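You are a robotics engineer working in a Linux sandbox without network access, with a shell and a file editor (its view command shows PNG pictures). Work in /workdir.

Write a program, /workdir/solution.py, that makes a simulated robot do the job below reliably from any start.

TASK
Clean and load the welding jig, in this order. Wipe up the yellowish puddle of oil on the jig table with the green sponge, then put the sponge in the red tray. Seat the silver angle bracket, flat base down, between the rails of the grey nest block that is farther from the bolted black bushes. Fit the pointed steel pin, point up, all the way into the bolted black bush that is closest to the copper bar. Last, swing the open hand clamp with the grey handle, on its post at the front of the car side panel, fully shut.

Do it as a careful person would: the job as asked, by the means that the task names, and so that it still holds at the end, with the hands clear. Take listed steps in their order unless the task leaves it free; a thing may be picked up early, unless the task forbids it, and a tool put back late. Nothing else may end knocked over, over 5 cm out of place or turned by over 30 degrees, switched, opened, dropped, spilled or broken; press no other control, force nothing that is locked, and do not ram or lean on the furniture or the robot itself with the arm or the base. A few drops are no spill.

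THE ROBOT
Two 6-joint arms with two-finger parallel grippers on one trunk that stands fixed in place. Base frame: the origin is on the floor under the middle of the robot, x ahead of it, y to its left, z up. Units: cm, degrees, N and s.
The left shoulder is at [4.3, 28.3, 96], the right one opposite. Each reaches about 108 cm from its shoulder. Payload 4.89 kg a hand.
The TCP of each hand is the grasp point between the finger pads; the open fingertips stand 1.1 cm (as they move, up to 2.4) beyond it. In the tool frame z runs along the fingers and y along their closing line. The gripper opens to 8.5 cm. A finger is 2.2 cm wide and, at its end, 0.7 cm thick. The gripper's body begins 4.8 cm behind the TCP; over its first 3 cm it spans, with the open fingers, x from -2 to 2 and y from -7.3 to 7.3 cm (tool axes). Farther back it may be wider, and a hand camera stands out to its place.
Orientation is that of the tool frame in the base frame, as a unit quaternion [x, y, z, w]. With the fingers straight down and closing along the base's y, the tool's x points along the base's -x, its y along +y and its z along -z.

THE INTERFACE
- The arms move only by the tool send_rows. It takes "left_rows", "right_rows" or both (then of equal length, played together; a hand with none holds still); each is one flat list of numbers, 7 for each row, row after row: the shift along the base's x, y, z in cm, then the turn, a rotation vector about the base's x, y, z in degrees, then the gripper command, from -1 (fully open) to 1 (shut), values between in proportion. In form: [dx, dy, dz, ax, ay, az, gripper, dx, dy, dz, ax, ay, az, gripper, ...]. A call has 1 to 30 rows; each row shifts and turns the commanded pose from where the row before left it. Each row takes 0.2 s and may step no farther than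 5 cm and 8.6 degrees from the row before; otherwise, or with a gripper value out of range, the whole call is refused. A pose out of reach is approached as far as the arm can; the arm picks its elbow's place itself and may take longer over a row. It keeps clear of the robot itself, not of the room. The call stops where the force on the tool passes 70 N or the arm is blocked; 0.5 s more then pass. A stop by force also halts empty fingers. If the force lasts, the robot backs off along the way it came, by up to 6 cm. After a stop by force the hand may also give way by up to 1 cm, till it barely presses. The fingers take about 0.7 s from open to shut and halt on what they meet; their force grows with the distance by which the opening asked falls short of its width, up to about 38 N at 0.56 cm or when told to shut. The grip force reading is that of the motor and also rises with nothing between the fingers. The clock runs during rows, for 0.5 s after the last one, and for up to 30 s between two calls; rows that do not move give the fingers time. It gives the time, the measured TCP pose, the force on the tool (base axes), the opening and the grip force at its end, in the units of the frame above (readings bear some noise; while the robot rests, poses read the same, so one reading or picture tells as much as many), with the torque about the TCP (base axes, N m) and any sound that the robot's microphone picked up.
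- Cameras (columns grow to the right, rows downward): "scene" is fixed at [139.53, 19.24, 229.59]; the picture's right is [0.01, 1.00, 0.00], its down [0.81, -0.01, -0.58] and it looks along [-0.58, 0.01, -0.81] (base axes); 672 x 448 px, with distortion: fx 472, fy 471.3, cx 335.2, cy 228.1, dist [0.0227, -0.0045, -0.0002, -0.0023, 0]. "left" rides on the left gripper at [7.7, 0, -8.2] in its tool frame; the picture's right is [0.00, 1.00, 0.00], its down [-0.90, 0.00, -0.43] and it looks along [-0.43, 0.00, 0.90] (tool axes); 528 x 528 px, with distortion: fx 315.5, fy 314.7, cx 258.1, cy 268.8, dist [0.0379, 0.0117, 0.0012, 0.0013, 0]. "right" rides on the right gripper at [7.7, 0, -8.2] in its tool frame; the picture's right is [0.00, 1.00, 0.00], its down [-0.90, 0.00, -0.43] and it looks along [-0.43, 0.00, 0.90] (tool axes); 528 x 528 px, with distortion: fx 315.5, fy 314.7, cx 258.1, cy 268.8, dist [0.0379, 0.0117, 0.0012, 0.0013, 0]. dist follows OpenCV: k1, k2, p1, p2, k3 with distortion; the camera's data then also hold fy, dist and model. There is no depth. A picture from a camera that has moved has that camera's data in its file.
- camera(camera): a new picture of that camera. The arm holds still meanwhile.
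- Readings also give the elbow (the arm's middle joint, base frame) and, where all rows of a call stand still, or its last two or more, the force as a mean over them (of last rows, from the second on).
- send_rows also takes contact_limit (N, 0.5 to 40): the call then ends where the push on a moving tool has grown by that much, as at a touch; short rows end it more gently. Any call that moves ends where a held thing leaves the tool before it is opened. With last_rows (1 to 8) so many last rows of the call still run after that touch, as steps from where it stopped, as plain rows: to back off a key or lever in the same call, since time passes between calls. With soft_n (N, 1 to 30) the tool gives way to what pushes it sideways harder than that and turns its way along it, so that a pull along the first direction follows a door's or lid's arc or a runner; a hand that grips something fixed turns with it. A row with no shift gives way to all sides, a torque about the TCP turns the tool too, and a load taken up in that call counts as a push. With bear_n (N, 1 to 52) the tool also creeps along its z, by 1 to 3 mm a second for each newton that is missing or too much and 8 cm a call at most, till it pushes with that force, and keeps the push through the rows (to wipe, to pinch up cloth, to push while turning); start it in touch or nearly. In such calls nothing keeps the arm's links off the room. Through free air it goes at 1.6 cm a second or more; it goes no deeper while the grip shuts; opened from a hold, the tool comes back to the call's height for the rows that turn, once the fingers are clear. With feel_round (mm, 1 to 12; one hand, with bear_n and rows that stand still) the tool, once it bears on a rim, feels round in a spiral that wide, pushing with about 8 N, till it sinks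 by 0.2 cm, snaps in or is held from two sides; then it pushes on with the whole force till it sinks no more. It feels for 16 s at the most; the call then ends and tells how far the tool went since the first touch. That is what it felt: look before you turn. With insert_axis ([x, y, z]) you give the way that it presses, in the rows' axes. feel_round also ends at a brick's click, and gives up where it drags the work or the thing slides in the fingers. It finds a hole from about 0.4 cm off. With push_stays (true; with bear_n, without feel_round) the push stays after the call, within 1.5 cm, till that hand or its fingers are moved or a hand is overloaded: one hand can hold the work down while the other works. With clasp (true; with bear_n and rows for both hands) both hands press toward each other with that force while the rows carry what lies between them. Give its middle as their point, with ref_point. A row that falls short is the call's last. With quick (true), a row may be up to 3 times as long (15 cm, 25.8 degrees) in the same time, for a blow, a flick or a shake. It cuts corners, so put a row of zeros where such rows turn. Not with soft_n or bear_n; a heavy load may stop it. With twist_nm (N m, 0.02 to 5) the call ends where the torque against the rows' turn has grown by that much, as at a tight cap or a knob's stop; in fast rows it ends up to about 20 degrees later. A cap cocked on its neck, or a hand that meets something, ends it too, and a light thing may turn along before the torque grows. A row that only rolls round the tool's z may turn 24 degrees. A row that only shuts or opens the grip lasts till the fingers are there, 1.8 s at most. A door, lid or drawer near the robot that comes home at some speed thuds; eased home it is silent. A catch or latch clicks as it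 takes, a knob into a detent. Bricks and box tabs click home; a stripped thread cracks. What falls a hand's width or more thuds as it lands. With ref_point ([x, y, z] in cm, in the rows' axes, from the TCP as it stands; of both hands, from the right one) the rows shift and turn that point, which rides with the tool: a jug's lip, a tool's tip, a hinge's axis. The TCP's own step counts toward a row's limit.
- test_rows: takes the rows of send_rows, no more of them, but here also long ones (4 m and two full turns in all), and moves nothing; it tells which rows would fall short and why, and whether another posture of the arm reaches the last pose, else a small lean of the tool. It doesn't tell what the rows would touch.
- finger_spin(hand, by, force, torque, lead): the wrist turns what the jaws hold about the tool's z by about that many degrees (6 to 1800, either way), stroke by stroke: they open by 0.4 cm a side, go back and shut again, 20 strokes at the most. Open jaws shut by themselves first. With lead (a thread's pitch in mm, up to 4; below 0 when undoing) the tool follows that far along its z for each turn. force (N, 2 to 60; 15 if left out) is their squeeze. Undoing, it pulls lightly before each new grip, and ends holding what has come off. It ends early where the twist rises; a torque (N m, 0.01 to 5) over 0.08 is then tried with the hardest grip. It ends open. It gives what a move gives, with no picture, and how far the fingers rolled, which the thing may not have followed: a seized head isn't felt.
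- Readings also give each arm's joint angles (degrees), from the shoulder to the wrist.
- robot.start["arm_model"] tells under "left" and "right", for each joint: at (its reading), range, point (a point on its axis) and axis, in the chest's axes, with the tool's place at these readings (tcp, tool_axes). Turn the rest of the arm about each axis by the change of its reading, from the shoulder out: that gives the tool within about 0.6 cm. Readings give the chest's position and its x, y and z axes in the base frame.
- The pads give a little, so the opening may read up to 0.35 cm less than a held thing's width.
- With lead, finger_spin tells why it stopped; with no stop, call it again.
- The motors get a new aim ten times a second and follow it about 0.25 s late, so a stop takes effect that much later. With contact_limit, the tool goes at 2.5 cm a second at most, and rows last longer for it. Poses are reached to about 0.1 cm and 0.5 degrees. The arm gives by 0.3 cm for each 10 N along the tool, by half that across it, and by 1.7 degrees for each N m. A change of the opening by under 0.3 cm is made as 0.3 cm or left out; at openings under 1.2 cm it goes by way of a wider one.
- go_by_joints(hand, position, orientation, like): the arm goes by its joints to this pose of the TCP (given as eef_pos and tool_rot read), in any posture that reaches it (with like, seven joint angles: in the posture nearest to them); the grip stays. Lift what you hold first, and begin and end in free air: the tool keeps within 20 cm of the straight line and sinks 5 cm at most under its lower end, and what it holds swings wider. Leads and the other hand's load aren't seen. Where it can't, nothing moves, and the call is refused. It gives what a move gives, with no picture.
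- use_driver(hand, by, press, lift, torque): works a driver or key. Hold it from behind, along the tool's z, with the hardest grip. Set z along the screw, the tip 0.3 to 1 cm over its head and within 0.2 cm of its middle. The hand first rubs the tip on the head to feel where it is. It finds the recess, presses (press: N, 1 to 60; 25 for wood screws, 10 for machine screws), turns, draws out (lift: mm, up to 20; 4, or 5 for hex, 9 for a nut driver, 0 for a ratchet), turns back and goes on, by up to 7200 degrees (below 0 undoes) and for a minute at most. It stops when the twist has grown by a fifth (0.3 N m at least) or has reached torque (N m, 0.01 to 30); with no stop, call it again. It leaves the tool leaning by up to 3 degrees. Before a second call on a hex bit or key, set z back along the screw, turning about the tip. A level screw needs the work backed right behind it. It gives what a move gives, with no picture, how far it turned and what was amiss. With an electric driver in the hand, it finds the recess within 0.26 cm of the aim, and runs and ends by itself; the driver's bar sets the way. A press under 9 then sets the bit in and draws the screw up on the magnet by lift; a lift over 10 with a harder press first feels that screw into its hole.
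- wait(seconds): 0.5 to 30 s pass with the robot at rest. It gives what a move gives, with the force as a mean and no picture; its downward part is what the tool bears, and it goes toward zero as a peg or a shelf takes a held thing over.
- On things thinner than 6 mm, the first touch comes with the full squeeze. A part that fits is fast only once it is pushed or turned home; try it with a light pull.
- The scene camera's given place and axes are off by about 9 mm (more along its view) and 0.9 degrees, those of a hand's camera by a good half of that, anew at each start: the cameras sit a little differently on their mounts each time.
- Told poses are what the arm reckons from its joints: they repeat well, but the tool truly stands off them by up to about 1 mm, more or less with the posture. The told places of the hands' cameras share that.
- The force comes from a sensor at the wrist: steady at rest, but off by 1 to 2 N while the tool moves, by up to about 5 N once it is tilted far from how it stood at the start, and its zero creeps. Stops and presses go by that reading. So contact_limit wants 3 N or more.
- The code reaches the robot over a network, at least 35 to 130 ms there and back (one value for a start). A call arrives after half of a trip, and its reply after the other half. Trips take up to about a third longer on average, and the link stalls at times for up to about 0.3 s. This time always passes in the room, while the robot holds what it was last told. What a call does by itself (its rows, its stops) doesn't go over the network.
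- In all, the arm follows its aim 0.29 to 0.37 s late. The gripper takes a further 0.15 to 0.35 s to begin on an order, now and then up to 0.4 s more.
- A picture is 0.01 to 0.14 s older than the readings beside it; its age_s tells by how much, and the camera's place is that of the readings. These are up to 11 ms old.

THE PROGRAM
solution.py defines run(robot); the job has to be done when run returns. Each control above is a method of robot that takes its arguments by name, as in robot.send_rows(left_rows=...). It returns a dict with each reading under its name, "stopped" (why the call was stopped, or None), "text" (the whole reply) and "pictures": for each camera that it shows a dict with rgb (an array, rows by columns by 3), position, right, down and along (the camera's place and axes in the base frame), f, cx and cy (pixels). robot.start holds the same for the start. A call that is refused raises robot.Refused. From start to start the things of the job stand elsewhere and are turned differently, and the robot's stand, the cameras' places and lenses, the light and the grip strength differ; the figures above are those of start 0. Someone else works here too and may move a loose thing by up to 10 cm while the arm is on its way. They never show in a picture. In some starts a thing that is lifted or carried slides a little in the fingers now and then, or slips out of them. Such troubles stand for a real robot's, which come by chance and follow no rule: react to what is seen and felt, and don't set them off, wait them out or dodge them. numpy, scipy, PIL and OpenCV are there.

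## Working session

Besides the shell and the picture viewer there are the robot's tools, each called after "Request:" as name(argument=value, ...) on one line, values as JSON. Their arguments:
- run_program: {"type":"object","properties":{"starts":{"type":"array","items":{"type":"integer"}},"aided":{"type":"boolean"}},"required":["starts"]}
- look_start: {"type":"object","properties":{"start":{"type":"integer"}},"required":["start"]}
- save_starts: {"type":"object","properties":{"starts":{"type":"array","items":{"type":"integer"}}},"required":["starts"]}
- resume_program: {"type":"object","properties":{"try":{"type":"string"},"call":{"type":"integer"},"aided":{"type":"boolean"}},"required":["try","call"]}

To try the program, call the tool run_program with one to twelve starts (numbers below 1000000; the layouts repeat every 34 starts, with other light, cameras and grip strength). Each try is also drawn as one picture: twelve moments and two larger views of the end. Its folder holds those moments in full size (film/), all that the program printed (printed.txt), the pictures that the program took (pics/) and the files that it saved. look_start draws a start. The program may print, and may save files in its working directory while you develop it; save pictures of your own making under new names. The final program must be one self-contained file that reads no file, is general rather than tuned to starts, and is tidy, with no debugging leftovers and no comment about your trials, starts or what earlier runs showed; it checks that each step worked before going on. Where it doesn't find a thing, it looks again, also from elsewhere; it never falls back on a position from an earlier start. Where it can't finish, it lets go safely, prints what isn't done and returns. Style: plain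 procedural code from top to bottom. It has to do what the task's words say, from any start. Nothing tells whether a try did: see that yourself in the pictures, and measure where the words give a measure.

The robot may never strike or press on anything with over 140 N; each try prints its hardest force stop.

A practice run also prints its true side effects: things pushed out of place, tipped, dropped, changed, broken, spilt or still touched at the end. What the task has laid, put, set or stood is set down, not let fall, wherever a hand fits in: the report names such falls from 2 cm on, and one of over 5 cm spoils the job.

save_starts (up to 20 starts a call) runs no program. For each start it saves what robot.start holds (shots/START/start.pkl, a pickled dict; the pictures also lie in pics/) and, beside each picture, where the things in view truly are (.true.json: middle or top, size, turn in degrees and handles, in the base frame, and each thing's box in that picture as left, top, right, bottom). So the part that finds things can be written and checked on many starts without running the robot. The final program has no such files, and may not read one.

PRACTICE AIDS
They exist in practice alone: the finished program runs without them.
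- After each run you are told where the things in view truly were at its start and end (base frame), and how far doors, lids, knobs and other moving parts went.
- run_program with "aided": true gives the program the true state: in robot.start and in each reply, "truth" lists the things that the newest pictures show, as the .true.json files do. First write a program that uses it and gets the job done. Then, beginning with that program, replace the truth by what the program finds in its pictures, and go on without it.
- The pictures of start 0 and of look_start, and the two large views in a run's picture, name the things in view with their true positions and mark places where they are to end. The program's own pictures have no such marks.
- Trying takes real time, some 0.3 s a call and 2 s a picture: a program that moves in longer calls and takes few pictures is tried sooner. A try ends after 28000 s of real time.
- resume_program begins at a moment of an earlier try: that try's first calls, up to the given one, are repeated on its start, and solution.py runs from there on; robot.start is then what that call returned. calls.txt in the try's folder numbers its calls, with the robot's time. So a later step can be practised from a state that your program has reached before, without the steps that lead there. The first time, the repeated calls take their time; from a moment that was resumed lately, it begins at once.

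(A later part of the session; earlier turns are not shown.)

```bash
cd /workdir && cat src/50_find.py src/60_handle.py
```

```text
# ---------------------------------------------------------------- finding the loose things

COLOURS = {"sponge": "green", "tray": "red"}
GOOD_FIT = {"sponge": 0.3, "tray": 0.2, "bracket": 0.38, "pin": 0.3}
PLAIN_FIT = {"sponge": 0.5, "tray": 0.5, "bracket": 0.5, "pin": 0.45}


def neighbours(*but):
    """The placed models of all that is known to be on the table, but for the named things."""
    return state["fixed"] + [(MODELS[name], pose) for name, pose in state["things"].items() if name not in but]


def middle_of(model, pose):
    return pose[0] + pose[1] @ (model["corners"].min(axis=0) + model["corners"].max(axis=0)) / 2


def resting(model, axes, place, level):
    """The pose in which a model, turned like this, lies on a level with its middle over place."""
    origin = place - middle_of(model, (np.zeros(3), axes))
    return at_height(origin, level - (model["corners"] @ axes[2]).min()), axes


def ways_to_lie(name, fallen):
    """The turns in which a thing can rest on the table, as it should stand or fallen over."""
    if name == "pin":
        return [turn(yaw * Z) @ turn(97 * Y) for yaw in range(0, 360, 10)] if fallen else [np.eye(3)]
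    if name == "sponge":
        return [] if fallen else [turn(yaw * Z) for yaw in range(0, 180, 10)]
    return [turn(yaw * Z) @ turn(-90 * fallen * X) for yaw in range(0, 360, 10)]


def free_standing(model, pose):
    """Whether a pose keeps the model out of the fixed parts."""
    inside = (model["corners"] + middle_of(model, (np.zeros(3), np.eye(3)))) / 2
    return gap_to(state["fixed"], inside @ pose[1].T + pose[0]).min() > 0


def refit(model, pose, views, freedom):
    """The best of the fits that start at and around a pose; a single fit may settle on a shadow or a glint."""
    results = []
    for shift in sorted(grid(0.35, 0.35, 0.35, 0), key=np.linalg.norm):
        results.append(fit(model, shifted(pose, shift), views, freedom, (6, 4, 3, 2, 2), state["fixed"]))
        if results[-1][1] > 0.55:
            break
    return best_of(results)


def judge(name, pose, views):
    """The share of a placed thing's outline that shows in the views, and by how many pixels that beats chance."""
    views = [view for view in views if in_sight(view, middle_of(MODELS[name], pose))[0]]
    if not any(looks_right(name, pose, view) for view in views):
        return 0.0, -np.inf
    scores = np.array([fit(MODELS[name], pose, [view], SLIDING, (2, 2), state["fixed"])[1] for view in views])
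    lengths = [outline(MODELS[name], pose, view, state["fixed"])[3].sum() for view in views]
    return np.average(scores, weights=np.add(lengths, 1)), (scores - 0.25) @ lengths / len(views)


def poses_by_colour(name, views, around):
    top, least, most = {"sponge": (2.5, 25, 110), "tray": (3.0, 70, 330)}[name]
    found = []
    for view in views:
        for blob in blobs(view, COLOURS[name], 300)[:2]:
            centre, yaw, length, width = lay_patch(view, blob, state["table"] + top)
            if least < length * width < most:
                guesses = [(at_height(centre, state["table"]), turn((yaw + twist) * Z))
                           for twist in ((0,) if blob["whole"] else range(-90, 90, 10))]
                reach = 1.5 if blob["whole"] else 7
                found += search(MODELS[name], guesses, [view], grid(0.5, reach, reach, 0), 0.5, ON_TABLE, keep=3)[:1]
    return [best_of(found)[0]] if found else []


def poses_standing(name, views, around, fallen=False):
    model, found = MODELS[name], []
    tiles = grid(10, 10, 10, 0) + around if around is not None else \
        grid(10, 60, 20, 0) @ turn((state["back"] - 90) * Z).T + state["strip"][1] + 3 * direction(state["back"])
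    guesses = [[] for _ in views]
    for tile in tiles:
        probes = grid(4, 4, 4, 0) + at_height(tile, state["table"] + 2)
        merits = [in_sight(view, probes).sum() - np.linalg.norm(tile - view["told"][0]) / 30 for view in views]
        if max(merits) > 0:
            guesses[np.argmax(merits)] += [resting(model, axes, tile, state["table"]) for axes in ways_to_lie(name, fallen)]
    for view, poses in zip(views, guesses):
        found += search(model, poses, [view], grid(0.4, 6, 6, 0), 0.4, ON_TABLE, 8,
                        lambda pose: free_standing(model, pose) and in_sight(view, middle_of(model, pose))[0])[:4]
    return [fit(model, pose, views, ON_TABLE, (3, 2), state["fixed"])[0] for pose, _ in found]


def poses_fallen(name, views, around):
    return poses_standing(name, views, around, fallen=True)


def poses_askew(name, views, around):
    """Poses of a thing that has come to rest on or against something else."""
    model = MODELS[name]
    tilts = [np.eye(3)] + [turn(angle * direction(toward)) for angle in (14, 30) for toward in range(0, 360, 45)]
    guesses = [resting(model, tilt @ axes, around, state["table"] + 2) for fallen in (False, True)
               for axes in ways_to_lie(name, fallen)[::2] for tilt in tilts]

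    def allowed(pose):
        return free_standing(model, pose) and placed(model["corners"], pose)[:, 2].min() > state["table"] - 0.6

    found = search(model, guesses, views, grid(0.5, 6, 6, 2), 0.5, ANY_WAY, 25, allowed)
    return [fit(model, pose, views, ANY_WAY, others=state["fixed"])[0] for pose, _ in found[:6]]


def tint_at(view, points):
    return np.median(sample(tints(view), project(view, points)[None])[0], axis=0)


def looks_right(name, pose, view):
    """The sponge is green, the bracket bright, and the pin grey with a black collar."""
    if name == "pin":
        near_side = unit(flat(placed(camera_pose(view)[0], invert(pose))))
        around = np.array([turn(angle * Z) @ near_side for angle in range(-60, 61, 20)])
        collar = tint_at(view, placed(1.25 * around + 3.45 * Z, pose))[2]
        red, blue, bright = tint_at(view, placed(0.7 * around + np.linspace(5 * Z, 6.5 * Z, 7), pose))
        return abs(red) < 0.3 and abs(blue) < 0.3 and -1.2 < bright < -0.1 and collar < min(bright - 0.3, -0.9)
    inside = placed(grid(1, 3, 2, 0) + 0.25 * Z, pose)
    if name in COLOURS:
        return name == "tray" or sample(colour_mask(view, "green"), project(view, inside)[None]).mean() > 0.5
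    red, blue, bright = tint_at(view, inside)
    return abs(red) < 0.3 and abs(blue) < 0.2 and bright > -0.9


def recognise(name, views, around=None):
    """The pose of a thing that lies anywhere on the table, or in any way near a place; None if it is not seen."""
    ways = [(1.0, poses_by_colour)] if name in COLOURS else [(1.0, poses_standing), (0.8, poses_fallen)]
    best, most, plain = None, 0.0, False
    for liking, find in ways + [(0.7, poses_askew)] * (around is not None):
        if plain and (around is None or find is poses_askew):
            break
        for pose in find(name, views, around):
            score, evidence = judge(name, pose, views)
            if score > GOOD_FIT[name] and liking * evidence > most:
                best, most, plain = pose, liking * evidence, score > PLAIN_FIT[name]
                trace("recognise", name, find.__name__, round(most), score, middle_of(MODELS[name], pose), round(angle_between(pose[1][:, 2], Z)))
    return best


def look_closely(hand, name, guess, yaw):
    """The pose of a thing that is expected near guess, or None; where it is not plain, from two sides."""
    model, middle = MODELS[name], middle_of(MODELS[name], guess)
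    distance, lean, ahead = {"tray": (36, 10, -24), "pin": (24, 20, -12)}.get(name, (27, 0, -14))
    views = [look_at(hand, middle, distance, yaw, lean, ahead)]
    if name == "tray":
        return recognise(name, views)
    pose = refit(model, guess, views, ON_TABLE)[0]
    trace("locate", name, pose[0], judge(name, pose, views)[0])
    if guess[1][2, 2] > 0.999 and judge(name, pose, views)[0] > PLAIN_FIT[name]:
        return pose
    views.append(look_at(hand, middle, 30, yaw - 60, 20))
    pose = recognise(name, views, middle)
    return pose and refit(model, pose, views, ON_TABLE)[0]


def locate(hand, name):
    """Where a loose thing is now: look where it was last seen, then all over the table."""
    back = state["back"]
    for attempt in range(3):
        guess = state["things"].get(name) if attempt == 0 else None
        if guess is None:
            views = [look_at(hand, place + 3 * direction(back), 44, back + 20 * (attempt == 2), 0, -20)
                     for place in state["strip"]]
            guess = recognise(name, views)
        pose = guess and look_closely(hand, name, guess, back + 35 * attempt)
        if pose:
            state["things"][name] = pose
            return pose
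    raise Trouble(f"the {name} was not found")


def confirm(hand, name, freedom):
    """Look from where the hand is whether a thing lies as last seen; returns its exact pose."""
    before = state["things"][name]
    pose, score = refit(MODELS[name], before, [look(hand)], freedom)
    trace("still", name, pose[0] - before[0], round(score, 2))
    if score < 0.7 * GOOD_FIT[name] or np.linalg.norm(pose[0] - before[0]) > 0.8:
        raise Mishap(f"the {name} has been moved")
    state["things"][name] = pose
    return pose


# ---------------------------------------------------------------- picking up and carrying

def hand_points(width):
    """Points on the outside of the fingers, the gripper's body and the camera, in the tool's frame."""
    tip, outer = fingertip_reach(width), width / 2 + 0.75
    return np.vstack([box((-1.1, 0, 1.1), (-outer, -width / 2, width / 2, outer), (tip, tip - 1.2, tip - 2.4)),
                      box((-1.5, 1.5), (-outer - 0.8, outer + 0.8), (tip - 2.4, tip - 3.6)),
                      box((-2, 2), (-outer - 2.2, outer + 2.2), (tip - 4.8,)),
                      box((-3, 0, 3), (-7.3, -3.5, 0, 3.5, 7.3), (-6.5,)),
                      box((-2, 2), (-2.5, 2.5), (-2, 1.5)) + CAMERA_ON_TOOL])


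def thickness(name, grip):
    """How much of a thing is between the pads; a grip is the tool's pose in the thing's own frame."""
    closing = np.abs(grip[1][:, 1])
    return {"sponge": 6.6, "bracket": 8.0 if closing[0] > 0.7 else 0.25, "pin": 8.1 if closing[2] > 0.7 else 1.8}[name]


def roomy_opening(name, grip):
    return min(thickness(name, grip) + (1.2 if name == "pin" else 1.9), FULL_OPENING)


def way_out(tool):
    """The direction nearest to straight up in which the open fingers slide off a thing."""
    closing = tool[1][:, 1]
    return unit(Z - closing[2] * closing)


def room_for_hand(name, tool, width):
    """Whether the open hand can come down round a thing to this pose, and go up from it."""
    points = np.vstack([placed(hand_points(width), tool) + lift * way_out(tool) for lift in (0, 1.5, 3)])
    return min(gap_to(neighbours(name), points).min(), points[:, 2].min() - state["table"]) > 0.12


def carrying_path(name, grasp, start, goal, other_way):
    """Tool poses that bring a held thing from just over start to just over goal, clear of all below."""
    tools = [compose(pose, invert(grasp)) for pose in (start, goal)]
    tools = tools[:1] + between(*tools, 2.0, other_way)
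    load = np.vstack([placed(MODELS[name]["points"][::7], grasp), hand_points(thickness(name, invert(grasp)))])
    points = np.vstack([placed(load, tool) for tool in tools])
    floor = np.full(len(points), state["table"] + TRAY_HEIGHT * (name == "sponge"))
    for model, pose in neighbours(name):
        heights = placed(model["corners"], pose)[:, 2]
        near = gap_to([(model, pose)], np.c_[points[:, :2], np.full(len(points), heights.min() + 0.2)]) < 2.5
        floor[near] = np.maximum(floor[near], heights.max())
    lifts = (floor + 1.2 - points[:, 2]).reshape(len(tools), -1).max(axis=1)
    heights = np.array([tool[0][2] for tool in tools]) + np.maximum(lifts, 0)
    steps_apart = np.abs(np.subtract.outer(*[np.arange(len(tools))] * 2))
    heights = (heights - 0.8 * np.maximum(steps_apart - 1, 0)).max(axis=1)
    return [(at_height(tool[0], height), tool[1]) for tool, height in zip(tools, heights)]


def ways_to_take(name, pose, grips):
    """For each grip that leaves room for the hand: the tool's poses over the thing and on it."""
    tools = [compose(pose, grip) for grip in grips if room_for_hand(name, compose(pose, grip), roomy_opening(name, grip))]
    return [[shifted(tool, 5 * way_out(tool)), tool] for tool in tools]


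def ways_to_bring(hand, name, pose, grips, goals):
    """The tool's poses for each way of taking a thing and bringing it to one of the goals."""
    takes = [take for take in ways_to_take(name, pose, grips) if plan(hand, take, 8.0)[1] > 0]
    goals = sorted(goals, key=lambda goal: np.linalg.norm(turn_vector(goal[1] @ pose[1].T)))
    for other_way, take, goal in itertools.product((False, True), takes, goals):
        grip = compose(invert(pose), take[1])
        if room_for_hand(name, compose(goal, grip), roomy_opening(name, grip)):
            yield take + carrying_path(name, invert(grip), pose, goal, other_way) + [compose(goal, grip)]


def lower_to_touch(hand, goal, force, step=0.3):
    """Go down to goal unless something is touched first; returns whether it was."""
    return move(hand, goal, step, contact_limit=force) is not None


def check_hold(hand):
    """The fingers have to stand at the width of the thing and press on it."""
    least, most, force = {"sponge": (1.5, 6.5, 2.5), "bracket": (0.08, 8.3, 8), "pin": (0.6, 8.3, 8)}[state["held"]]
    if not (least < opening(hand) < most and state["readings"][hand + "_grasp_force"] > force):
        raise Mishap(f"the {state['held']} is not in the fingers")


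def line_up(hand, wanted, within=0.03):
    """Bring the grasp to a pose, and correct the small error with which the arm settles there."""
    move(hand, compose(wanted, invert(state["grasp"])), 2.0)
    for count in range(12):
        (place, axes), aim = held_pose(hand), state["aims"][hand]
        miss, twist = flat(wanted[0] - place), turn_vector(wanted[1] @ axes.T)[2]
        if max(np.linalg.norm(miss), abs(twist) / 10) < within + 0.004 * count:
            break
        move(hand, (aim[0] + 0.7 * miss, turn(0.7 * twist * Z) @ aim[1]))
    trace("lined up", count, miss, twist)


def pick_up(hand, name, stops):
    """Bring the open fingers round a thing, watching that it stays where it was seen, and shut them."""
    hover, grip = stops[0], compose(invert(state["things"][name]), stops[1])
    freedom = SLIDING if name == "pin" and state["things"][name][1][2, 2] > 0.99 else ON_TABLE
    state["grasp"], approach = invert(grip), 3.5 * way_out(hover)
    travel(hand, (at_height(hover[0], max(hover[0][2], state["table"] + CRUISING_HEIGHT - 2)), hover[1]))
    set_opening(hand, roomy_opening(name, grip))
    pose = confirm(hand, name, freedom)
    line_up(hand, shifted(pose, approach), 0.12)
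    if lower_to_touch(hand, shifted(state["aims"][hand], -approach), 5, 0.5) and held_pose(hand)[0][2] > pose[0][2] + 0.3:
        raise Mishap(f"the fingers met something on their way to the {name}")
    pose = confirm(hand, name, freedom)
    if np.linalg.norm(flat(pose[0] - held_pose(hand)[0])) > 0.2:
        move(hand, shifted(state["aims"][hand], flat(pose[0] - held_pose(hand)[0])))
    set_opening(hand, 4.2 if name == "sponge" else 0)
    if name != "sponge":
        pose, score = search(CLOSE_MODELS[name], [pose], [look(hand)], grid(0.1, 0.5, 0.5, 0), 0.1, freedom)[0]
        trace("gripped", pose[0] - state["things"][name][0], score)
        state["grasp"] = compose(invert(tool_pose(hand)), pose)
    state["held"] = name
    check_hold(hand)


def carry(hand, goal, short=0.0):
    """Lift the held thing and bring it over goal, or to this distance short of it."""
    start = compose(state["aims"][hand], state["grasp"])
    paths = [carrying_path(state["held"], state["grasp"], start, goal, other_way) for other_way in (False, True)]
    path = max(paths, key=lambda path: min(plan(hand, path)[1], 5))
    travel(hand, path[0], step=2.0)
    travel(hand, *[pose for pose in path[1:] if np.linalg.norm(flat(pose[0] - path[-1][0])) >= short])
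    check_hold(hand)


def gap_below(hand):
    """The height of the held thing's lowest corner above the table."""
    return placed(MODELS[state["held"]]["corners"], held_pose(hand))[:, 2].min() - state["table"]


def let_go(hand):
    """Open the fingers, and take the hand straight up and clear."""
    name = state["held"]
    if name:
        gap = gap_below(hand)
        state["things"][name], state["held"] = shifted(held_pose(hand), -gap * (gap < 1) * Z), None
        set_opening(hand, roomy_opening(name, invert(state["grasp"])))
    move(hand, shifted(state["aims"][hand], 3 * way_out(state["aims"][hand])))
    rise(hand, state["table"] + CRUISING_HEIGHT)


def set_down(hand):
    """Lower the held thing till it rests on something, and let go."""
    lower_to_touch(hand, shifted(state["aims"][hand], -(gap_below(hand) + 0.3) * Z), 3.5)
    let_go(hand)


def start_anew(hand):
    """After a mishap: take the hand clear, and expect a lost thing on the table below it."""
    lost = state["held"]
    let_go(hand)
    if lost:
        model, before = MODELS[lost], state["things"][lost]
        level = swing(before[1][:, 2], Z) @ before[1]
        state["things"][lost] = resting(model, level, middle_of(model, before), state["table"])


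def watch_grasp(hand, view):
    """See whether the held part has slid between the pads, and note how it is held now."""
    check_hold(hand)
    tool, model, before = tool_pose(hand), CLOSE_MODELS[state["held"]], held_pose(hand)
    between_pads = [np.r_[tool[1][:, 0], 0, 0, 0], np.r_[tool[1][:, 2], 0, 0, 0], np.r_[0, 0, 0, tool[1][:, 1]]]
    unmoved = fit(model, before, [view], np.zeros((1, 6)), (2,))[1]
    guesses = [compose(compose(tool, (Z, turn(angle * Y))), shifted(state["grasp"], -Z)) for angle in range(-36, 37, 4)]
    found = search(model, guesses, [view], grid(0.15, 1.8, 0, 1.8) @ tool[1].T, 0.15, between_pads, 4)
    found += [fit(model, before, [view], between_pads, reaches) for reaches in ((2, 2, 2), (6, 4, 3, 2, 2))]
    pose, score = best_of(found)
    trace("in hand", state["held"], unmoved, score, (pose[0] - before[0]) @ tool[1], turn_vector(pose[1] @ before[1].T) @ tool[1])
    if score > max(unmoved + 0.15, 0.3):
        state["grasp"] = compose(invert(tool), pose)


def spiral(step):
    """Sideways nudges that try the middle twice and then ever wider rings round it."""
    rings = [ring * step * direction(angle + 45 * ring) for ring in (1, 2) for angle in range(0, 360, 90 // ring)]
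    return [np.zeros(3)] * 2 + rings
```

```bash
cd /workdir && cat src/65_grips.py src/70_wipe.py src/75_parts.py
```

```text
# ---------------------------------------------------------------- choosing a grip

def handy_first(hand, pose, yaws):
    """The yaws of the tool against a thing, sorted by how little they twist the wrist."""
    return sorted(yaws, key=lambda yaw: abs(wrap(heading(pose[1][:, 0]) + yaw - outward(hand, pose[0]) + 10)))


def sponge_grips(hand, pose, heights=(4.1,)):
    """Grips on the sponge's long sides, at its middle or nearer to an end."""
    return [(np.array([along, 0, height]), tool_turn(yaw)) for height in heights for along in (0, 2.2, -2.2)
            for yaw in handy_first(hand, pose, (0, 180))]


def bracket_grips(hand, pose):
    """Grips across the bracket's two gusseted ends, then pinches of its upright wall."""
    grips = []
    for leans, yaws in (((15, 0, 30, -15, -30), (90, -90)), ((0, -15, 15, -28, 28), (0, 180)), ((45, -45, -60), (90, -90))):
        for lean, yaw in itertools.product(leans, handy_first(hand, pose, yaws)):
            axes = tool_turn(yaw, lean)
            half_tip = 1.1 * np.abs(axes[:, 0])
            if yaw % 180:
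                tip, width = np.array([0, 2.35 - half_tip[1], 1.55 + half_tip[2]]), 8.0
            else:
                tip, width = np.array([0, 2.375, 1.75 + half_tip[2]]), 0.25
            grips.append((tip - axes[:, 2] * fingertip_reach(width), axes))
    return grips


def pin_grips(hand, pose):
    """Grips on the upper shank that slant toward the foot; on a fallen pin also at the foot, or from end to end."""
    axis, tools = pose[1][:, 2], []
    if axis[2] > 0.8:
        for lean, twist in itertools.product((40, 48), (35, -35, 60, -60, 90, -90, 125, -125)):
            toward = outward(hand, pose[0]) + twist
            axes = swing(Z, axis) @ tool_turn(toward + 180, lean, toward)
            tools.append((pose[0] + 5.7 * axis - axes[:, 2], axes))
    else:
        slants = ((30, 0), (20, 0), (45, 180), (30, 180), (10, 0), (0, 0), (0, 180), (-25, 0), (-25, 180), (-45, 180))
        for along, (lean, twist) in itertools.product((5.1, 1.4), slants):
            axes = tool_turn(heading(-axis) + twist, lean, heading(-axis))
            tip = pose[0] + along * axis + Z * (1.1 * abs(axes[2, 0]) - 0.85)
            tools.append((tip - axes[:, 2] * fingertip_reach(1.8), axes))
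        for lean, twist in itertools.product((0, 20, -20, 40, -40), (90, -90)):
            axes = tool_turn(heading(axis) + twist, lean)
            tip = pose[0] + 4 * axis + Z * (1.1 * abs(axes[2, 0]) - 1.0)
            tools.append((tip - axes[:, 2] * fingertip_reach(8.1), axes))
    return [compose(invert(pose), tool) for tool in tools]


def choose_way(hand, name, pose, goals):
    grips = {"sponge": sponge_grips, "bracket": bracket_grips, "pin": pin_grips}[name](hand, pose)
    return easiest(hand, ways_to_bring(hand, name, pose, grips, goals))


def take_part(hand, name, goals):
    """Pick a part up in a grip that suits one of the goals, and return that goal.

    Where no such grip is to be had, the part is first laid on a free patch of the table.
    """
    for _ in range(2):
        pose = locate(hand, name)
        stops = direct = choose_way(hand, name, pose, goals)
        if direct is None:
            lying = max([axes for fallen in (False, True) for axes in ways_to_lie(name, fallen)], key=lambda axes: axes[2] @ pose[1][2])
            spares = [resting(MODELS[name], turn(yaw * Z) @ lying, place, state["table"])
                      for yaw in range(0, 360, 45) for place in state["free places"]]
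            spares = (spare for spare in spares if choose_way(hand, name, spare, goals))
            stops = choose_way(hand, name, pose, list(itertools.islice(spares, 6)))
        if stops is None:
            break
        goal = compose(stops[-1], compose(invert(stops[1]), pose))
        trace("way", name, direct is not None, "lean", angle_between(stops[1][1][:, 2], -Z), angle_between(stops[-1][1][:, 2], -Z), "yaw", heading(-stops[1][1][:, 0]), heading(-stops[-1][1][:, 0]), thickness(name, compose(invert(pose), stops[1])), plan(hand, stops)[1])
        pick_up(hand, name, stops)
        if direct:
            return goal
        carry(hand, goal)
        set_down(hand)
    raise Trouble(f"there is no room to take the {name}")


# ---------------------------------------------------------------- step 1: the oil and the sponge

def above_surroundings(values, seen):
    """A map less its median over the 15 cm round each place."""
    filled = np.where(seen, values - np.median(values[seen]), 0)
    coarse = np.clip(filled[::5, ::5] * 250 + 128, 0, 255).astype(np.uint8)
    surroundings = (cv2.medianBlur(coarse, 15).astype(np.float32) - 128) / 250
    return cv2.GaussianBlur(filled - cv2.resize(surroundings, filled.shape[::-1]), (0, 0), 1.0)


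def on_bare_table(view, pixels):
    """Which of these pixels show the table top, away from anything dark or strongly coloured."""
    red, blue, bright = np.moveaxis(tints(view), 2, 0)
    coloured = (np.abs(red) > 0.2) | (blue < -0.5) | (bright < -0.6)
    usable = view["clear"] * (cv2.dilate(coloured.astype(np.uint8), np.ones((7, 7))) == 0)
    return sample(usable.astype(np.float32), pixels) > 0.99


def oil_in(view, centre, reach):
    """Patches within reach of centre that are yellower and darker than the table, as places 0.2 cm apart."""
    steps = np.arange(-reach, reach, 0.2)
    places = np.dstack([*np.meshgrid(centre[0] + steps, centre[1] + steps), np.full((len(steps),) * 2, state["table"])])
    pixels = project(view, places)
    red, blue, bright = np.moveaxis(tints(view), 2, 0)
    seen = on_bare_table(view, pixels)
    if seen.mean() < 0.02:
        return []
    yellower = above_surroundings(sample(red / 2 - blue, pixels), seen)
    darker = above_surroundings(sample(-blue - bright, pixels), seen)
    oily = np.minimum(yellower, darker / 1.3)
    count, labels, stats, _ = cv2.connectedComponentsWithStats((seen & (oily > 0.06)).astype(np.uint8))
    return [places[labels == k] for k in range(1, count)
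            if stats[k, cv2.CC_STAT_AREA] >= 5 and np.percentile(oily[labels == k], 75) > 0.085]


def find_puddle(hand, views):
    """The largest oily patch in the front strip of the table."""
    for attempt in range(3):
        patches = [patch for view in views for patch in oil_in(view, state["strip"][1], 55)
                   if 100 < len(patch) < 3500 and np.ptp(patch, axis=0).max() < 18
                   and abs((patch.mean(axis=0) - state["strip"][1]) @ direction(state["back"])) < 16]
        trace("patches", [(patch.mean(axis=0)[:2].round(1).tolist(), round(len(patch) * 0.04)) for patch in patches])
        if patches:
            return max(patches, key=len)
        views = [look_at(hand, place, 40, state["back"] + 30 * attempt, 15 * attempt, -15) for place in state["strip"]]
    raise Trouble("the puddle of oil was not found")


def take_sponge(hand):
    pose = locate(hand, "sponge")
    stops = easiest(hand, ways_to_take("sponge", pose, sponge_grips(hand, pose, (3.3, 4.1))))
    if stops is None:
        raise Trouble("there is no room to take the sponge")
    pick_up(hand, "sponge", stops)


def plan_stroke(hand, oil):
    """The straight stroke that passes over the most oil and keeps clear of everything else."""
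    others, grasp, options = neighbours("sponge"), state["grasp"], []
    rim = np.vstack([grid(1.6, 4.9, 3.3, 0) + 0.5 * Z, box((-1.1, 1.1), (-4.3, 4.3), (1.5,))])
    now = heading(compose(state["aims"][hand], grasp)[1][:, 0])
    for twist, sideways, run_up in itertools.product(range(-90, 90, 15), (True, False), (4.5, 2.5, 1.0)):
        axes = turn((now + twist) * Z)
        way, across = (axes[:, 1], axes[:, 0]) if sideways else (axes[:, 0], axes[:, 1])
        half = 3.6 if sideways else 2.2
        low, high = (oil @ across).min(), (oil @ across).max()
        lanes = np.array([(low + high) / 2]) + (np.array([0, -1.5, 1.5]) if high - low < 2 * half else
                                                np.array([-1, 1]) * ((high - low) / 2 - half + 0.5))
        for lane in lanes:
            covered = np.abs(oil @ across - lane) <= half
            if not covered.any():
                continue
            ends = [at_height(lane * across + end * way, state["table"])
                    for end in ((oil[covered] @ way).min() - run_up, (oil[covered] @ way).max() + run_up)]
            swept = (np.linspace(*ends, 8)[:, None] + rim @ axes.T).reshape(-1, 3)
            if gap_to(others, swept).min() > 1.2:
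                cost = -covered.mean() - 0.03 * run_up + abs(twist) / 900 + 0.02 * abs(lane - (low + high) / 2)
                options.append((cost, [compose((end, axes), invert(grasp)) for end in ends]))
    stroke = easiest(hand, [ends for _, ends in sorted(options, key=lambda option: option[0])[:25]])
    if stroke is None:
        raise Trouble("there is no room to wipe")
    return stroke


def wipe_once(hand, start, end):
    """Press the sponge down at one end of the stroke, rub it to the other end and back, and leave it there."""
    carry(hand, compose(start, state["grasp"]))
    travel(hand, shifted(start, 1.5 * Z))
    lower_to_touch(hand, shifted(start, -1.0 * Z), 4, 0.4)
    for goal in (end, start):
        here = state["aims"][hand]
        send(hand, between(here, (at_height(goal[0], here[0][2]), goal[1]), 1.0), bear_n=7)
    let_go(hand)


def wipe_oil(hand, puddle):
    """Wipe until no oil is seen."""
    centre, oil = puddle.mean(axis=0), puddle
    for _ in range(ATTEMPTS):
        try:
            take_sponge(hand)
            wipe_once(hand, *plan_stroke(hand, oil))
        except Mishap:
            start_anew(hand)
            continue
        view = look_at(hand, centre, 30, state["back"], 0, -22)
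        patches = [patch for patch in oil_in(view, centre, 14)
                   if np.linalg.norm(patch[:, None] - puddle[::5], axis=2).min() < 6]
        trace("oil", [round(len(patch) * 0.04, 1) for patch in patches], on_bare_table(view, project(view, puddle)[None]).mean())
        if patches:
            oil = np.vstack(patches)
        elif on_bare_table(view, project(view, puddle)[None]).mean() > 0.5:
            return
    raise Trouble("some oil is left")


def sponge_in_tray(hand):
    """Whether all of the green lies within the tray's rim."""
    view = look_at(hand, state["things"]["tray"][0], 32, state["back"], 0, -14)
    tray, green = recognise("tray", [view]), blobs(view, "green", 300)
    if not tray or not green:
        return False
    state["things"]["tray"] = tray
    border = placed(on_level(view, green[0]["border"], state["table"] + TRAY_HEIGHT), invert(tray))
    trace("sponge in tray", np.abs(border).max(axis=0))
    return np.all(np.abs(border[:, :2]) < (9.9, 4.9))


def lay_in_tray(hand):
    """Bring the sponge over the tray and set it down there; if the tray has been moved, on the table."""
    tray = locate(hand, "tray")
    goal = take_part(hand, "sponge", [compose(tray, (TRAY_FLOOR * Z, turn(yaw * Z))) for yaw in (0, 180)])
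    carry(hand, goal)
    pose, score = fit(TRAY, tray, [look(hand)], ON_TABLE, (9, 6, 4, 3))
    trace("tray before", pose[0] - tray[0], score)
    if score > GOOD_FIT["tray"] and np.linalg.norm(pose[0] - tray[0]) < 0.8:
        # The fingers stay high: deep in the tray they would wedge between its walls as they open.
        lower_to_touch(hand, compose(shifted(goal, 0.5 * Z), invert(state["grasp"])), 3.5)
        let_go(hand)
    else:
        carry(hand, (state["free places"][0], goal[1]))
        set_down(hand)


def stow_sponge(hand):
    for _ in range(ATTEMPTS):
        try:
            lay_in_tray(hand)
        except Mishap:
            start_anew(hand)
        if sponge_in_tray(hand):
            return
    raise Trouble("the sponge is not in the tray")


# ---------------------------------------------------------------- step 2: the bracket

def seats_in(nest):
    return [compose(nest, (np.zeros(3), turn(yaw * Z))) for yaw in (0, 180)]


def nearest_seat(nest, bracket):
    return max(seats_in(nest), key=lambda seat: seat[1][:, 0] @ bracket[1][:, 0])


def lower_bracket(hand, nest):
    """Line the held bracket up with the pocket and lower it, with small nudges while it lands on a rail."""
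    for nudge, twist in zip(spiral(0.08), itertools.cycle((0, 0, 0.7, -0.7))):
        view = look(hand)
        watch_grasp(hand, view)
        seen, score = fit(NEST, nest, [view], ON_TABLE, (4, 3, 2, 2), [(BRACKET, held_pose(hand))])
        trace("nest", round(score, 2), (seen[0] - nest[0]) @ nest[1], turn_vector(seen[1] @ nest[1].T))
        seat = nearest_seat(seen if score > 0.3 else nest, held_pose(hand))
        line_up(hand, compose(seat, (nudge + (RAIL_HEIGHT + 0.4) * Z, turn(twist * Z))))
        above = state["aims"][hand]
        lower_to_touch(hand, shifted(above, -(RAIL_HEIGHT + 0.8) * Z), 3.5, 0.15)
        trace("bracket down", nudge, held_pose(hand)[0][2] - nest[0][2])
        if held_pose(hand)[0][2] - nest[0][2] < 0.4:
            return
        move(hand, shifted(above, 0.5 * Z), 1.0)
    set_down(hand)


def bracket_seated(hand, nest):
    """Whether the bracket lies level on the floor of the pocket; on a rail it would tilt by 14 degrees."""
    views = [look_at(hand, nest[0], 22, state["back"] + twist, lean) for twist, lean in ((-50, 0), (10, 10))]
    guess = state["things"]["bracket"]
    starts = [guess, nearest_seat(nest, guess)]
    pose, score = best_of([fit(BRACKET, start, views, ANY_WAY, others=[(NEST, nest)]) for start in starts])
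    offset = (pose[0] - nest[0]) @ nest[1]
    trace("seated", round(score, 2), offset, angle_between(pose[1][:, 2], Z))
    if score > GOOD_FIT["bracket"]:
        state["things"]["bracket"] = pose
    return score > GOOD_FIT["bracket"] and np.abs(offset).max() < 0.3 and angle_between(pose[1][:, 2], Z) < 5


def seat_bracket(hand, nest):
    for _ in range(ATTEMPTS):
        try:
            carry(hand, take_part(hand, "bracket", seats_in(nest)))
            lower_bracket(hand, nest)
            let_go(hand)
            if bracket_seated(hand, nest):
                return
        except Mishap:
            start_anew(hand)
    raise Trouble("the bracket is not seated")


# ---------------------------------------------------------------- step 3: the pin

def upright_over(place, pin):
    return place, swing(pin[1][:, 2], Z) @ pin[1]


def lower_pin(hand, bush):
    """Line the held pin up with the bore and push it home, with small nudges while it lands on the rim."""
    for nudge in spiral(0.08):
        watch_grasp(hand, look(hand))
        line_up(hand, upright_over(bush[0] + nudge + (BUSH_HEIGHT + 0.5) * Z, held_pose(hand)))
        above = state["aims"][hand]
        lower_to_touch(hand, shifted(above, -1.3 * Z), 3.5, 0.15)
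        trace("pin down", nudge, held_pose(hand)[0][2] - bush[0][2])
        if held_pose(hand)[0][2] - bush[0][2] < BUSH_HEIGHT - 0.5:
            lower_to_touch(hand, shifted(above, -(BUSH_HEIGHT + 0.9) * Z), 10, 0.25)
            trace("pin home", held_pose(hand)[0][2] - bush[0][2])
            return
        move(hand, shifted(above, 0.5 * Z), 1.0)
    carry(hand, upright_over(state["free places"][0], held_pose(hand)))
    set_down(hand)


def pin_fitted(hand, bush):
    """Whether the pin stands in the bush with its collar down on the rim."""
    views = [look_at(hand, bush[0] + 4 * Z, 20, state["back"] + twist, lean) for twist, lean in ((-70, 30), (0, 30))]
    guess = state["things"]["pin"]
    starts = [guess, upright_over(bush[0], guess)]
    pose, score = best_of([fit(PIN, start, views, ANY_WAY, others=[(BUSH, bush)]) for start in starts])
    trace("fitted", round(score, 2), pose[0] - bush[0], angle_between(pose[1][:, 2], Z))
    if score > 0.4:
        state["things"]["pin"] = pose
    return score > 0.4 and abs(pose[0][2] - bush[0][2]) < 0.25 and np.linalg.norm(pose[0] - bush[0]) < 0.5


def fit_pin(hand, bush):
    for _ in range(ATTEMPTS):
        try:
            goal = take_part(hand, "pin", [(bush[0], turn(yaw * Z)) for yaw in range(0, 360, 30)])
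            carry(hand, goal, short=4.5)
            view = look(hand)
            watch_grasp(hand, view)
            seen, score = fit(BUSH, bush, [view], SLIDING, (8, 5, 3, 2, 2), [(PIN, held_pose(hand))])
            trace("bush", round(score, 2), seen[0] - bush[0])
            carry(hand, upright_over(bush[0], goal))
            lower_pin(hand, seen if score > 0.4 else bush)
            let_go(hand)
            if pin_fitted(hand, bush):
                return
        except Mishap:
            start_anew(hand)
    raise Trouble("the pin is not in the bush")
```

```bash
cd /workdir && cat src/80_clamp.py src/90_run.py; cat dev/droploop.py dev/fault.py; cat final.py; cat t37.py t41.py t43.py t44.py t53.py; cat lg.sh sm.sh
```

```text
# ---------------------------------------------------------------- step 4: the clamp

def clamp_pose(pivot, facing, elevation):
    """A clamp whose handle stands this high above the level, and shuts toward the heading facing."""
    hinge = np.cross(Z, direction(facing))
    return pivot, turn(hinge * elevation) @ np.array([-direction(facing), Z, hinge]).T


def handle_elevation(clamp):
    return np.degrees(np.arctan2(clamp[1][2, 0], clamp[1][2, 1]))


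def clamp_freedom(clamp):
    return np.vstack([LEVEL, np.r_[0, 0, 0, clamp[1][:, 2]]])


def grey_handle(clamp, view):
    points = np.linspace(10.5 * X, 17.5 * X, 8) @ clamp[1].T + clamp[0]
    red, blue, _ = np.median(sample(tints(view), project(view, points)[None])[0], axis=0)
    return in_sight(view, points).all() and abs(red) < 0.3 and abs(blue) < 0.3


def spot_clamp(view, elevations):
    """The best match to an open grey clamp along the front of the car panel, or None."""
    jig = turn((state["back"] - 90) * Z)
    tiles = grid(8, 80, 8, 8) @ jig.T + state["front"]
    guesses = [clamp_pose(tile, state["back"], elevation) for tile in tiles[in_sight(view, tiles)]
               for elevation in elevations]
    found = search(CLAMP, guesses, [view], grid(0.75, 4.5, 4.5, 4.5), 0.75, SHIFTING, 12, lambda pose: grey_handle(pose, view))
    trace("spot clamp", found[0][0][0] if found else None, found[0][1] if found else 0)
    return found[0][0] if found and found[0][1] > 0.38 else None


def keep_clear_of(clamp):
    """Make the clamp's post known to the planning of paths."""
    state["room"][1:] = [(CLAMP_POST, (clamp[0], turn((state["back"] - 90) * Z)))]


def look_at_clamp(hand, pivot, aside):
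    """A picture from above, with the line of sight turned aside from the plane in which the handle swings."""
    aside *= np.sign(wrap(outward(hand, pivot) - state["back"] + 30))
    options = [[looking_pose(pivot + 6 * Z, tool_turn(state["back"] + aside + twist, lean), distance)]
               for twist, distance, lean in itertools.product((0, -12, 12), (42, 50), (45, 55, 65, 75))]
    stops = easiest(hand, options, 8)
    if stops is None:
        raise Trouble("no reachable place to look at the clamp from")
    travel(hand, *stops)
    return look(hand)


def measure_clamp(hand, guess):
    """The clamp's exact pose from two close pictures, or None if no grey clamp is there."""
    views = [look_at_clamp(hand, guess[0], aside) for aside in (30, 60)]
    guesses = [clamp_pose(guess[0], state["back"], elevation) for elevation in np.arange(HANDLE_OPEN - 15, 120, 5)]
    clamp, score = search(CLAMP, guesses, views, grid(0.5, 5, 5, 5), 0.5, clamp_freedom(guess), 3)[0]
    trace("clamp", clamp[0], handle_elevation(clamp), heading(clamp[1][:, 2]), score)
    return clamp if score > 0.42 and grey_handle(clamp, views[1]) else None


def find_clamp(hand, guess):
    """Go by the first sighting; failing that, look along the front of the panel."""
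    along = np.cross(direction(state["back"]), Z)
    for shift in (None, -35, 0, 35):
        if shift is not None:
            guess = spot_clamp(look_at_clamp(hand, state["front"] + shift * along, 20), (20, HANDLE_OPEN, 48))
        clamp = guess and measure_clamp(hand, guess)
        if clamp:
            keep_clear_of(clamp)
            return clamp
    raise Trouble("the clamp with the grey handle was not found")


def on_handle(clamp, elevation, slant):
    """Tool pose that holds the handle at this elevation; the wrist turns less far than the handle does."""
    facing = heading(np.cross(clamp[1][:, 2], Z))
    lean = 90 - HANDLE_OPEN + slant - 0.6 * (elevation - HANDLE_OPEN)
    return clamp[0] + 15 * clamp_pose(clamp[0], facing, elevation)[1][:, 0], tool_turn(facing, lean)


def drawn_back(pose, distance):
    return shifted(pose, -distance * pose[1][:, 2])


def choose_swing(clamp):
    """The hand, and the slant of its fingers to the handle, that can make the whole swing."""
    hands = sorted(state["arms"], key=lambda hand: np.linalg.norm(state["arms"][hand]["points"][0] - clamp[0]))
    for hand, slant in itertools.product(hands, (-12, 0, 15, 30, 45)):
        arc = [on_handle(clamp, elevation, slant) for elevation in np.linspace(handle_elevation(clamp), HANDLE_SHUT + 4, 6)]
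        stops = [drawn_back(arc[0], 9)] + arc + [drawn_back(arc[-1], 7)]
        if gap_to([(CLAMP, clamp)], np.linspace(state["aims"][hand][0], stops[0][0], 30)).min() > 4 \
                and plan(hand, stops, 8.0)[1] > 8 and easiest(hand, [stops], 8):
            return hand, slant
    raise Trouble("no hand can reach the clamp's handle")


def swing_handle(clamp):
    """Take the handle, swing it over till it meets its stop, let go and go back."""
    hand, slant = choose_swing(clamp)
    home, start = state["aims"][hand], handle_elevation(clamp)
    grasp = on_handle(clamp, start, slant)
    trace("swing", hand, slant)
    travel(hand, drawn_back(grasp, 9))
    set_opening(hand, 7.0)
    if not move(hand, grasp, 0.5, contact_limit=8):
        set_opening(hand, 0)
        if 2.4 < opening(hand) < 3.6:
            for last, step, force in ((HANDLE_SHUT - 5, 2.0, 25), (HANDLE_SHUT + 4, 0.7, 15)):
                arc = [on_handle(clamp, elevation, slant) for elevation in np.arange(start + step, last, step)]
                if send(hand, arc, contact_limit=force):
                    break
                start = max(start, last - step)
        trace("swung", tool_force(hand), state["heard"])
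        set_opening(hand, 7.0)
    move(hand, drawn_back(state["aims"][hand], 7), 2.0)
    travel(hand, home)


def shut_clamp(hand, guess):
    set_opening(hand, FULL_OPENING)
    clamp = find_clamp(hand, guess)
    for _ in range(3):
        swing_handle(clamp)
        guesses = [clamp_pose(clamp[0], state["back"], elevation) for elevation in np.arange(HANDLE_OPEN, 120, 3)]
        clamp, score = search(CLAMP, guesses, [look(hand)], grid(1, 0, 0, 0), 0.5, clamp_freedom(clamp)[4:], 4)[0]
        trace("clamp after", handle_elevation(clamp), score)
        if score > 0.35 and handle_elevation(clamp) > HANDLE_SHUT - 2.5:
            return
        clamp = find_clamp(hand, clamp)
    raise Trouble("the clamp is not shut")


# ---------------------------------------------------------------- the whole job

def trace(*words):
    pass


def begin(robot):
    start = robot.start
    state.clear()
    state.update(robot=robot, readings=dict(start), heard=[], room=[], table=0.0, things={}, fixed=[], held=None,
                 arms={hand: read_arm(start, hand) for hand in ("left", "right")},
                 mounts={name: np.zeros(6) for name in ("left", "right", "scene")},
                 grips={"left": -1.0, "right": -1.0})
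    state["aims"] = {hand: tool_pose(hand) for hand in state["arms"]}


def make_safe():
    """Set down whatever a hand holds, and take the hands clear."""
    for hand in state["arms"]:
        try:
            if state["held"] and state["grips"][hand] > -0.5:
                set_down(hand)
            set_opening(hand, FULL_OPENING)
            rise(hand, state["table"] + CRUISING_HEIGHT)
        except Mishap:
            start_anew(hand)


def twice(step, *arguments):
    """Do a step; if it fails, put things down and try once more."""
    try:
        return step(*arguments)
    except (Trouble, state["robot"].Refused) as trouble:
        print(f"Trying again: {trouble}.")
        make_safe()
        return step(*arguments)


def run(robot):
    begin(robot)
    to_do = ["wipe up the oil", "put the sponge in the tray", "seat the bracket", "fit the pin", "shut the clamp"]
    first_views = {name: view_of(name, picture) for name, picture in robot.start["pictures"].items()}
    try:
        hand, nest, bush, views = twice(survey, list(first_views.values()))
        clamp = spot_clamp(first_views["scene"], (HANDLE_OPEN,))
        if clamp:
            keep_clear_of(clamp)
        puddle = find_puddle(hand, views)
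        state["free places"] = [at_height(state["things"]["sponge"][0], state["table"]), puddle.mean(axis=0)]
        for step, *arguments in ((wipe_oil, puddle), (stow_sponge,), (seat_bracket, nest), (fit_pin, bush), (shut_clamp, clamp)):
            twice(step, hand, *arguments)
            to_do.pop(0)
        print("The job is done.")
    except (Trouble, robot.Refused) as trouble:
        make_safe()
        print(f"Stopped: {trouble}. Not done: {', '.join(to_do)}.")

# dev only: the harness lets parts fall all along their way, to exercise the recovery code
def _drop_along(hand,goal,share):
    start=compose(state['aims'][hand],state['grasp'])
    paths=[carrying_path(state['held'],state['grasp'],start,goal,o) for o in(False,True)]
    path=max(paths,key=lambda p:min(plan(hand,p)[1],5)); travel(hand,path[0],step=2.0)
    k=max(2,int(len(path)*share+.5)); full=plan(hand,path[1:k+2])[0]; rows=rows_along(hand,full[:-4] ) if len(full)>4 else None
    if rows: send(hand,full[:-4])
    state['grips'][hand]=float(np.clip(1-2*(opening(hand)+1.2)/8.5,-1,1))
    trace('FAULT drop',state['held'],middle_of(MODELS[state['held']],held_pose(hand)))
    send(hand,full[-4:]+[full[-1]]*2); raise Mishap('dropped')
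def _run(robot):
    rng=np.random.default_rng(int(robot.start['pictures']['scene']['rgb'].astype(np.int64).sum())); begin(robot)
    first_views={name:view_of(name,picture) for name,picture in robot.start['pictures'].items()}
    hand,nest,bush,views=survey(list(first_views.values())); puddle=find_puddle(hand,views)
    state['free places']=[at_height(state['things']['sponge'][0],state['table']),puddle.mean(axis=0)]
    stow_sponge(hand); res=[]
    for name,goals,finish,where,N in(('bracket',seats_in(nest),seat_bracket,nest,NB),('pin',[(bush[0],turn(yaw*Z)) for yaw in range(0,360,30)],fit_pin,bush,NP)):
        home=state['things'][name]; n=bad=0
        try:
            while n<N and bad<6:
                try:
                    goal=take_part(hand,name,goals); n+=1; bad=0
                    if np.linalg.norm(flat(held_pose(hand)[0]-goal[0]))<7:
                        carry(hand,(home[0],goal[1]))
                    _drop_along(hand,goal,rng.uniform(.35,1))
                except Mishap as e:
                    trace('MISHAP',e); bad+=1; start_anew(hand)
                    t=[t for t in robot.log[-1][2].get('truth',[]) if ('gusset' if name=='bracket' else 'locating') in t['name']]
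            finish(hand,where); res.append(f'{name} ok {n}')
        except Trouble as e:
            res.append(f'{name} FAILED after {n}: {e}'); make_safe()
    print(res)
NB,NP=4,5

# dev only: the harness itself displaces or drops things, or falsifies the grasp, to exercise the recovery code
_F={}; _send=send; _locate=locate; _inner=_run
KINDS=dict(sponge=('drop','move','slide'),bracket=('drop','move','slide'),pin=('drop','drop','move','slide'))
def send(hand,path,**options):
    f=_F.get(state.get('held'))
    if f and not _F['busy'] and f[0] in('drop','slide') and not options and len(path)>1:
        far=sum(np.linalg.norm(b[0]-a[0]) for a,b in zip([state['aims'][hand]]+path,path))
        if far>f[1]:
            k=max(1,int(len(path)*f[1]/far)); name=state['held']; _F.pop(name); _again(name); _send(hand,path[:k]); rng=_F['rng']
            if f[0]=='drop':
                trace('FAULT drop',name,held_pose(hand)[0]); g=state['grips'][hand]
                set_opening(hand,min(opening(hand)+1.5,8.5) if name!='sponge' else 8.5); _send(hand,[state['aims'][hand]]*3)
                raise Mishap('the held thing slipped out')
            d=np.array([rng.uniform(-.6,.6),0,rng.uniform(-.8,.1)]); a=rng.uniform(-10,10); trace('FAULT slide',name,d,a)
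            state['grasp']=compose((d+Z,turn(a*Y)),shifted(state['grasp'],-Z))
            return _send(hand,path[k:])
        _F[state['held']]=(f[0],f[1]-far)
    return _send(hand,path,**options)
def locate(hand,name):
    f=_F.get(name)
    if f and f[0]=='move' and not _F['busy']:
        _F.pop(name); _again(name); _F['busy']=True; rng=_F['rng']; pose=_locate(hand,name); M=MODELS[name]
        for _ in range(200):
            g=(pose[0]+rng.uniform(4,10)*direction(rng.uniform(0,360)),turn(rng.uniform(-20,20)*Z)@pose[1])
            if gap_to(neighbours(name),placed(M['points'],g)).min()<.8 or (g[0]-state['strip'][1])@direction(state['back'])<-8: continue
            stops=choose_way(hand,name,pose,[g])
            if stops: break
        pick_up(hand,name,stops); carry(hand,g); set_down(hand); trace('FAULT move',name,pose[0],g[0])
        state['things'][name]=pose; _F['busy']=False
        look_at(hand,middle_of(M,pose),27,state['back'])
        return pose
    return _locate(hand,name)
FAR={'sponge':60,'bracket':30,'pin':30}
def _again(name):
    rng=_F['rng']; _F['n'+name]=_F.get('n'+name,0)+1
    if _F['n'+name]<2: _F[name]=('drop',rng.uniform(1,FAR[name]*.7))
def _run(robot):
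    rng=np.random.default_rng(int(robot.start['pictures']['scene']['rgb'].astype(np.int64).sum())); _F.clear(); _F.update(rng=rng,busy=False)
    for name,kinds in KINDS.items():
        _F[name]=(kinds[rng.integers(len(kinds))],rng.uniform(1,FAR[name]))
    _out.append('FAULTS '+str({k:(v[0],round(v[1])) for k,v in _F.items() if k in KINDS}))
    _inner(robot)
# build the deliverable: concatenated sources without the trace calls; report unused names
import glob,re,ast,sys,collections
s=''.join(open(f).read() for f in sorted(glob.glob('src/*.py')))
s=s.replace('def trace(*words):\n    pass\n\n\n','')
s='\n'.join(l for l in s.split('\n') if not re.match(r'\s*trace\(',l))
assert 'trace' not in s
tree=ast.parse(s); open(sys.argv[1] if len(sys.argv)>1 else 'solution.py','w').write(s)
loads=collections.Counter(n.id for n in ast.walk(tree) if isinstance(n,ast.Name) and isinstance(n.ctx,ast.Load))
import builtins
top=set(dir(builtins))
for n in tree.body:
    names=[n.name] if isinstance(n,(ast.FunctionDef,ast.ClassDef)) else [a.asname or a.name for a in n.names] if isinstance(n,(ast.Import,ast.ImportFrom)) else [m.id for m in ast.walk(n) if isinstance(m,ast.Name) and isinstance(m.ctx,ast.Store)]
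    top|=set(names)
    for x in names:
        if not loads[x] and x!='run': print('unused global',x)
for f in tree.body:
    if isinstance(f,ast.FunctionDef):
        st={m.id for m in ast.walk(f) if isinstance(m,ast.Name) and isinstance(m.ctx,ast.Store)}|{m.arg for m in ast.walk(f) if isinstance(m,ast.arg)}|{m.name for m in ast.walk(f) if isinstance(m,(ast.FunctionDef,ast.ExceptHandler)) and m is not f and m.name}
        ld={m.id for m in ast.walk(f) if isinstance(m,ast.Name) and isinstance(m.ctx,ast.Load)}
        if st-ld-{'_'}: print('unused in',f.name,st-ld-{'_'})
        if ld-st-top: print('UNDEFINED in',f.name,ld-st-top)
print('lines',s.count('\n'),'long',[(i+1,len(l)) for i,l in enumerate(s.split('\n')) if len(l)>120])
exec(open('t21.py').read().split("if __name__")[0])
def trace(*w): print('   ',*w)
def loadviews(d,calls):
    st=pickle.load(open(d+'/state.pkl','rb')); state['held']=None; V={v['call']:v for v in runviews(d,calls)}
    state.update({k:v for k,v in st.items() if k!='held'}); state['fixed']=list(zip([COPPER,NEST,NEST,BUSH,BUSH],st['fixedposes'])); return [V[c] for c in calls]
if __name__=='__main__':
    V=loadviews('runs/016_start8',[89,92]); ims=[]; around=np.array([64.5,-2,72.8])
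    for fallen in(False,True):
        p,s=recognise('bracket',V,around,fallen)
        for M in(BRACKET,CLOSE_MODELS['bracket']): print(fallen,[round(fit(M,p,v,ON_TABLE,(3,2),state['fixed'])[1],2) for v in(V,V[:1],V[1:])])
        ims+=[show(v,[(BRACKET,p)],middle_of(BRACKET,p),80,480) for v in V]
    mont(ims,4,'v/a.png',.66)
# collect all close looks with truth
exec(open('t37.py').read().split("if __name__=='__main__':\n    V=load")[0])
import re,os
cases=[]
for d in sorted(glob.glob('runs/0*_start*')):
    if int(d[5:8])<8 or not os.path.exists(d+'/state.pkl'): continue
    L=open(d+'/out.txt').read().splitlines(); log=pickle.load(open(d+'/log.pkl','rb'))
    for i,l in enumerate(L):
        m=re.match(r'\[(\d+)\] locate (bracket|pin) \[(.*?)\] (\S+)',l)
        if not m: continue
        n=int(m[1]); calls=[n]
        nxt=[x for x in L[i+1:i+4] if re.match(r'\[\d+\] recognise '+m[2],x)]
        if nxt:
            k=int(nxt[0][1:].split(']')[0])
            if 0<k-n<8: calls.append(k)
        t=[t for c in calls for t in log[c][2].get('truth',[]) if m[2] in t['name'] and 'centre' in t]
        if t: cases.append(dict(d=d,name=m[2],calls=calls,guess=np.array(m[3].split(),float),truth=t[-1]))
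pickle.dump(cases,open('v/cases.pkl','wb'))
for c in cases:
    if len(c['calls'])>1: print(c['d'],c['name'],c['calls'],c['truth']['centre'],c['truth'].get('tilt'))
print(len(cases))
exec(open('t37.py').read().split("if __name__=='__main__':\n    V=load")[0])
cases=pickle.load(open('v/cases.pkl','rb'))
for c in cases:
    if len(c['calls'])<2: continue
    V=loadviews(c['d'],c['calls']); t=c['truth']; ctr=np.array(t['centre']); name=c['name']
    around=on_level(V[1],np.array([264,269-315*np.tan(np.radians(12))]),state['table']+2)[0]
    t0=time.time(); p=recognise(name,V,around)
    print(c['d'],name,c['calls'],t['tilt'],'off',round(np.linalg.norm(around-ctr),1),'->',p and ((middle_of(MODELS[name],p)-ctr).round(2),round(angle_between(p[1][:,2],Z))),round(time.time()-t0,1),'s')
exec(open('t37.py').read().split("if __name__=='__main__':\n    V=load")[0])
for calls in ([269,272,275],[278,281,284],[301,304,307],[310,313,316]):
    V=loadviews('runs/016_start32',calls)
    for name in('pin','bracket'):
        t0=time.time(); p=recognise(name,V); print(calls,name,p and middle_of(MODELS[name],p),round(time.time()-t0,1))
for d in ('runs/016_start32','runs/016_start8','runs/016_start30','runs/011_start16','runs/011_start21','runs/009_start24','runs/009_start29'):
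    log=pickle.load(open(d+'/log.pkl','rb')); calls=[i for i,(n,k,r) in enumerate(log) if n=='camera'][:2]
    V=loadviews(d,calls)
    for name in MODELS:
        t0=time.time(); p=recognise(name,V); t=[t['centre'] for v in V for n,t in v['truth'].items() if name in n and 'centre' in t]
        print(d,name,p and t and middle_of(MODELS[name],p)-t[0],round(time.time()-t0,1))
exec(open('t37.py').read().split("if __name__=='__main__':\n    V=load")[0])
V=loadviews('runs/019_start96',[385,388,392])+loadviews('runs/019_start68',[113,116,131])
mont([v['rgb'].astype(np.uint8) for v in V][:6],3,'v/a.png',.8)
#!/bin/bash
# lg.sh run start : compact log
grep -v -E "calibration|bush \[|spot clamp|patches|lined up|^\[2[0-9]\] recognise|clamp|swing|swung|heard: click|stops so far" runs/$1_start$2/out.txt | sed 's/  */ /g; s/; the commanded pose.*//; s/stopped in row/row/; s/array//g' | cut -c1-140
#!/bin/bash
# sm.sh run : one-line summaries
for d in runs/$1_start*; do f=$d/out.txt; echo "${d#runs/} calls $(tail -1 $f | cut -d']' -f1 | tr -d '[') brk $(grep -c 'bracket down' $f) pin $(grep -c 'pin down' $f) strokes $(grep -c '] oil' $f) takes $(grep -c '] way' $f) moved $(grep -c 'TRUTH moved' $f) left $(grep -c 'STOP.*left the tool' $f) stops $(grep -c 'STOP' $f) | $(head -c 200 $d/printed.txt | tr '\n' ' ')"; done
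```

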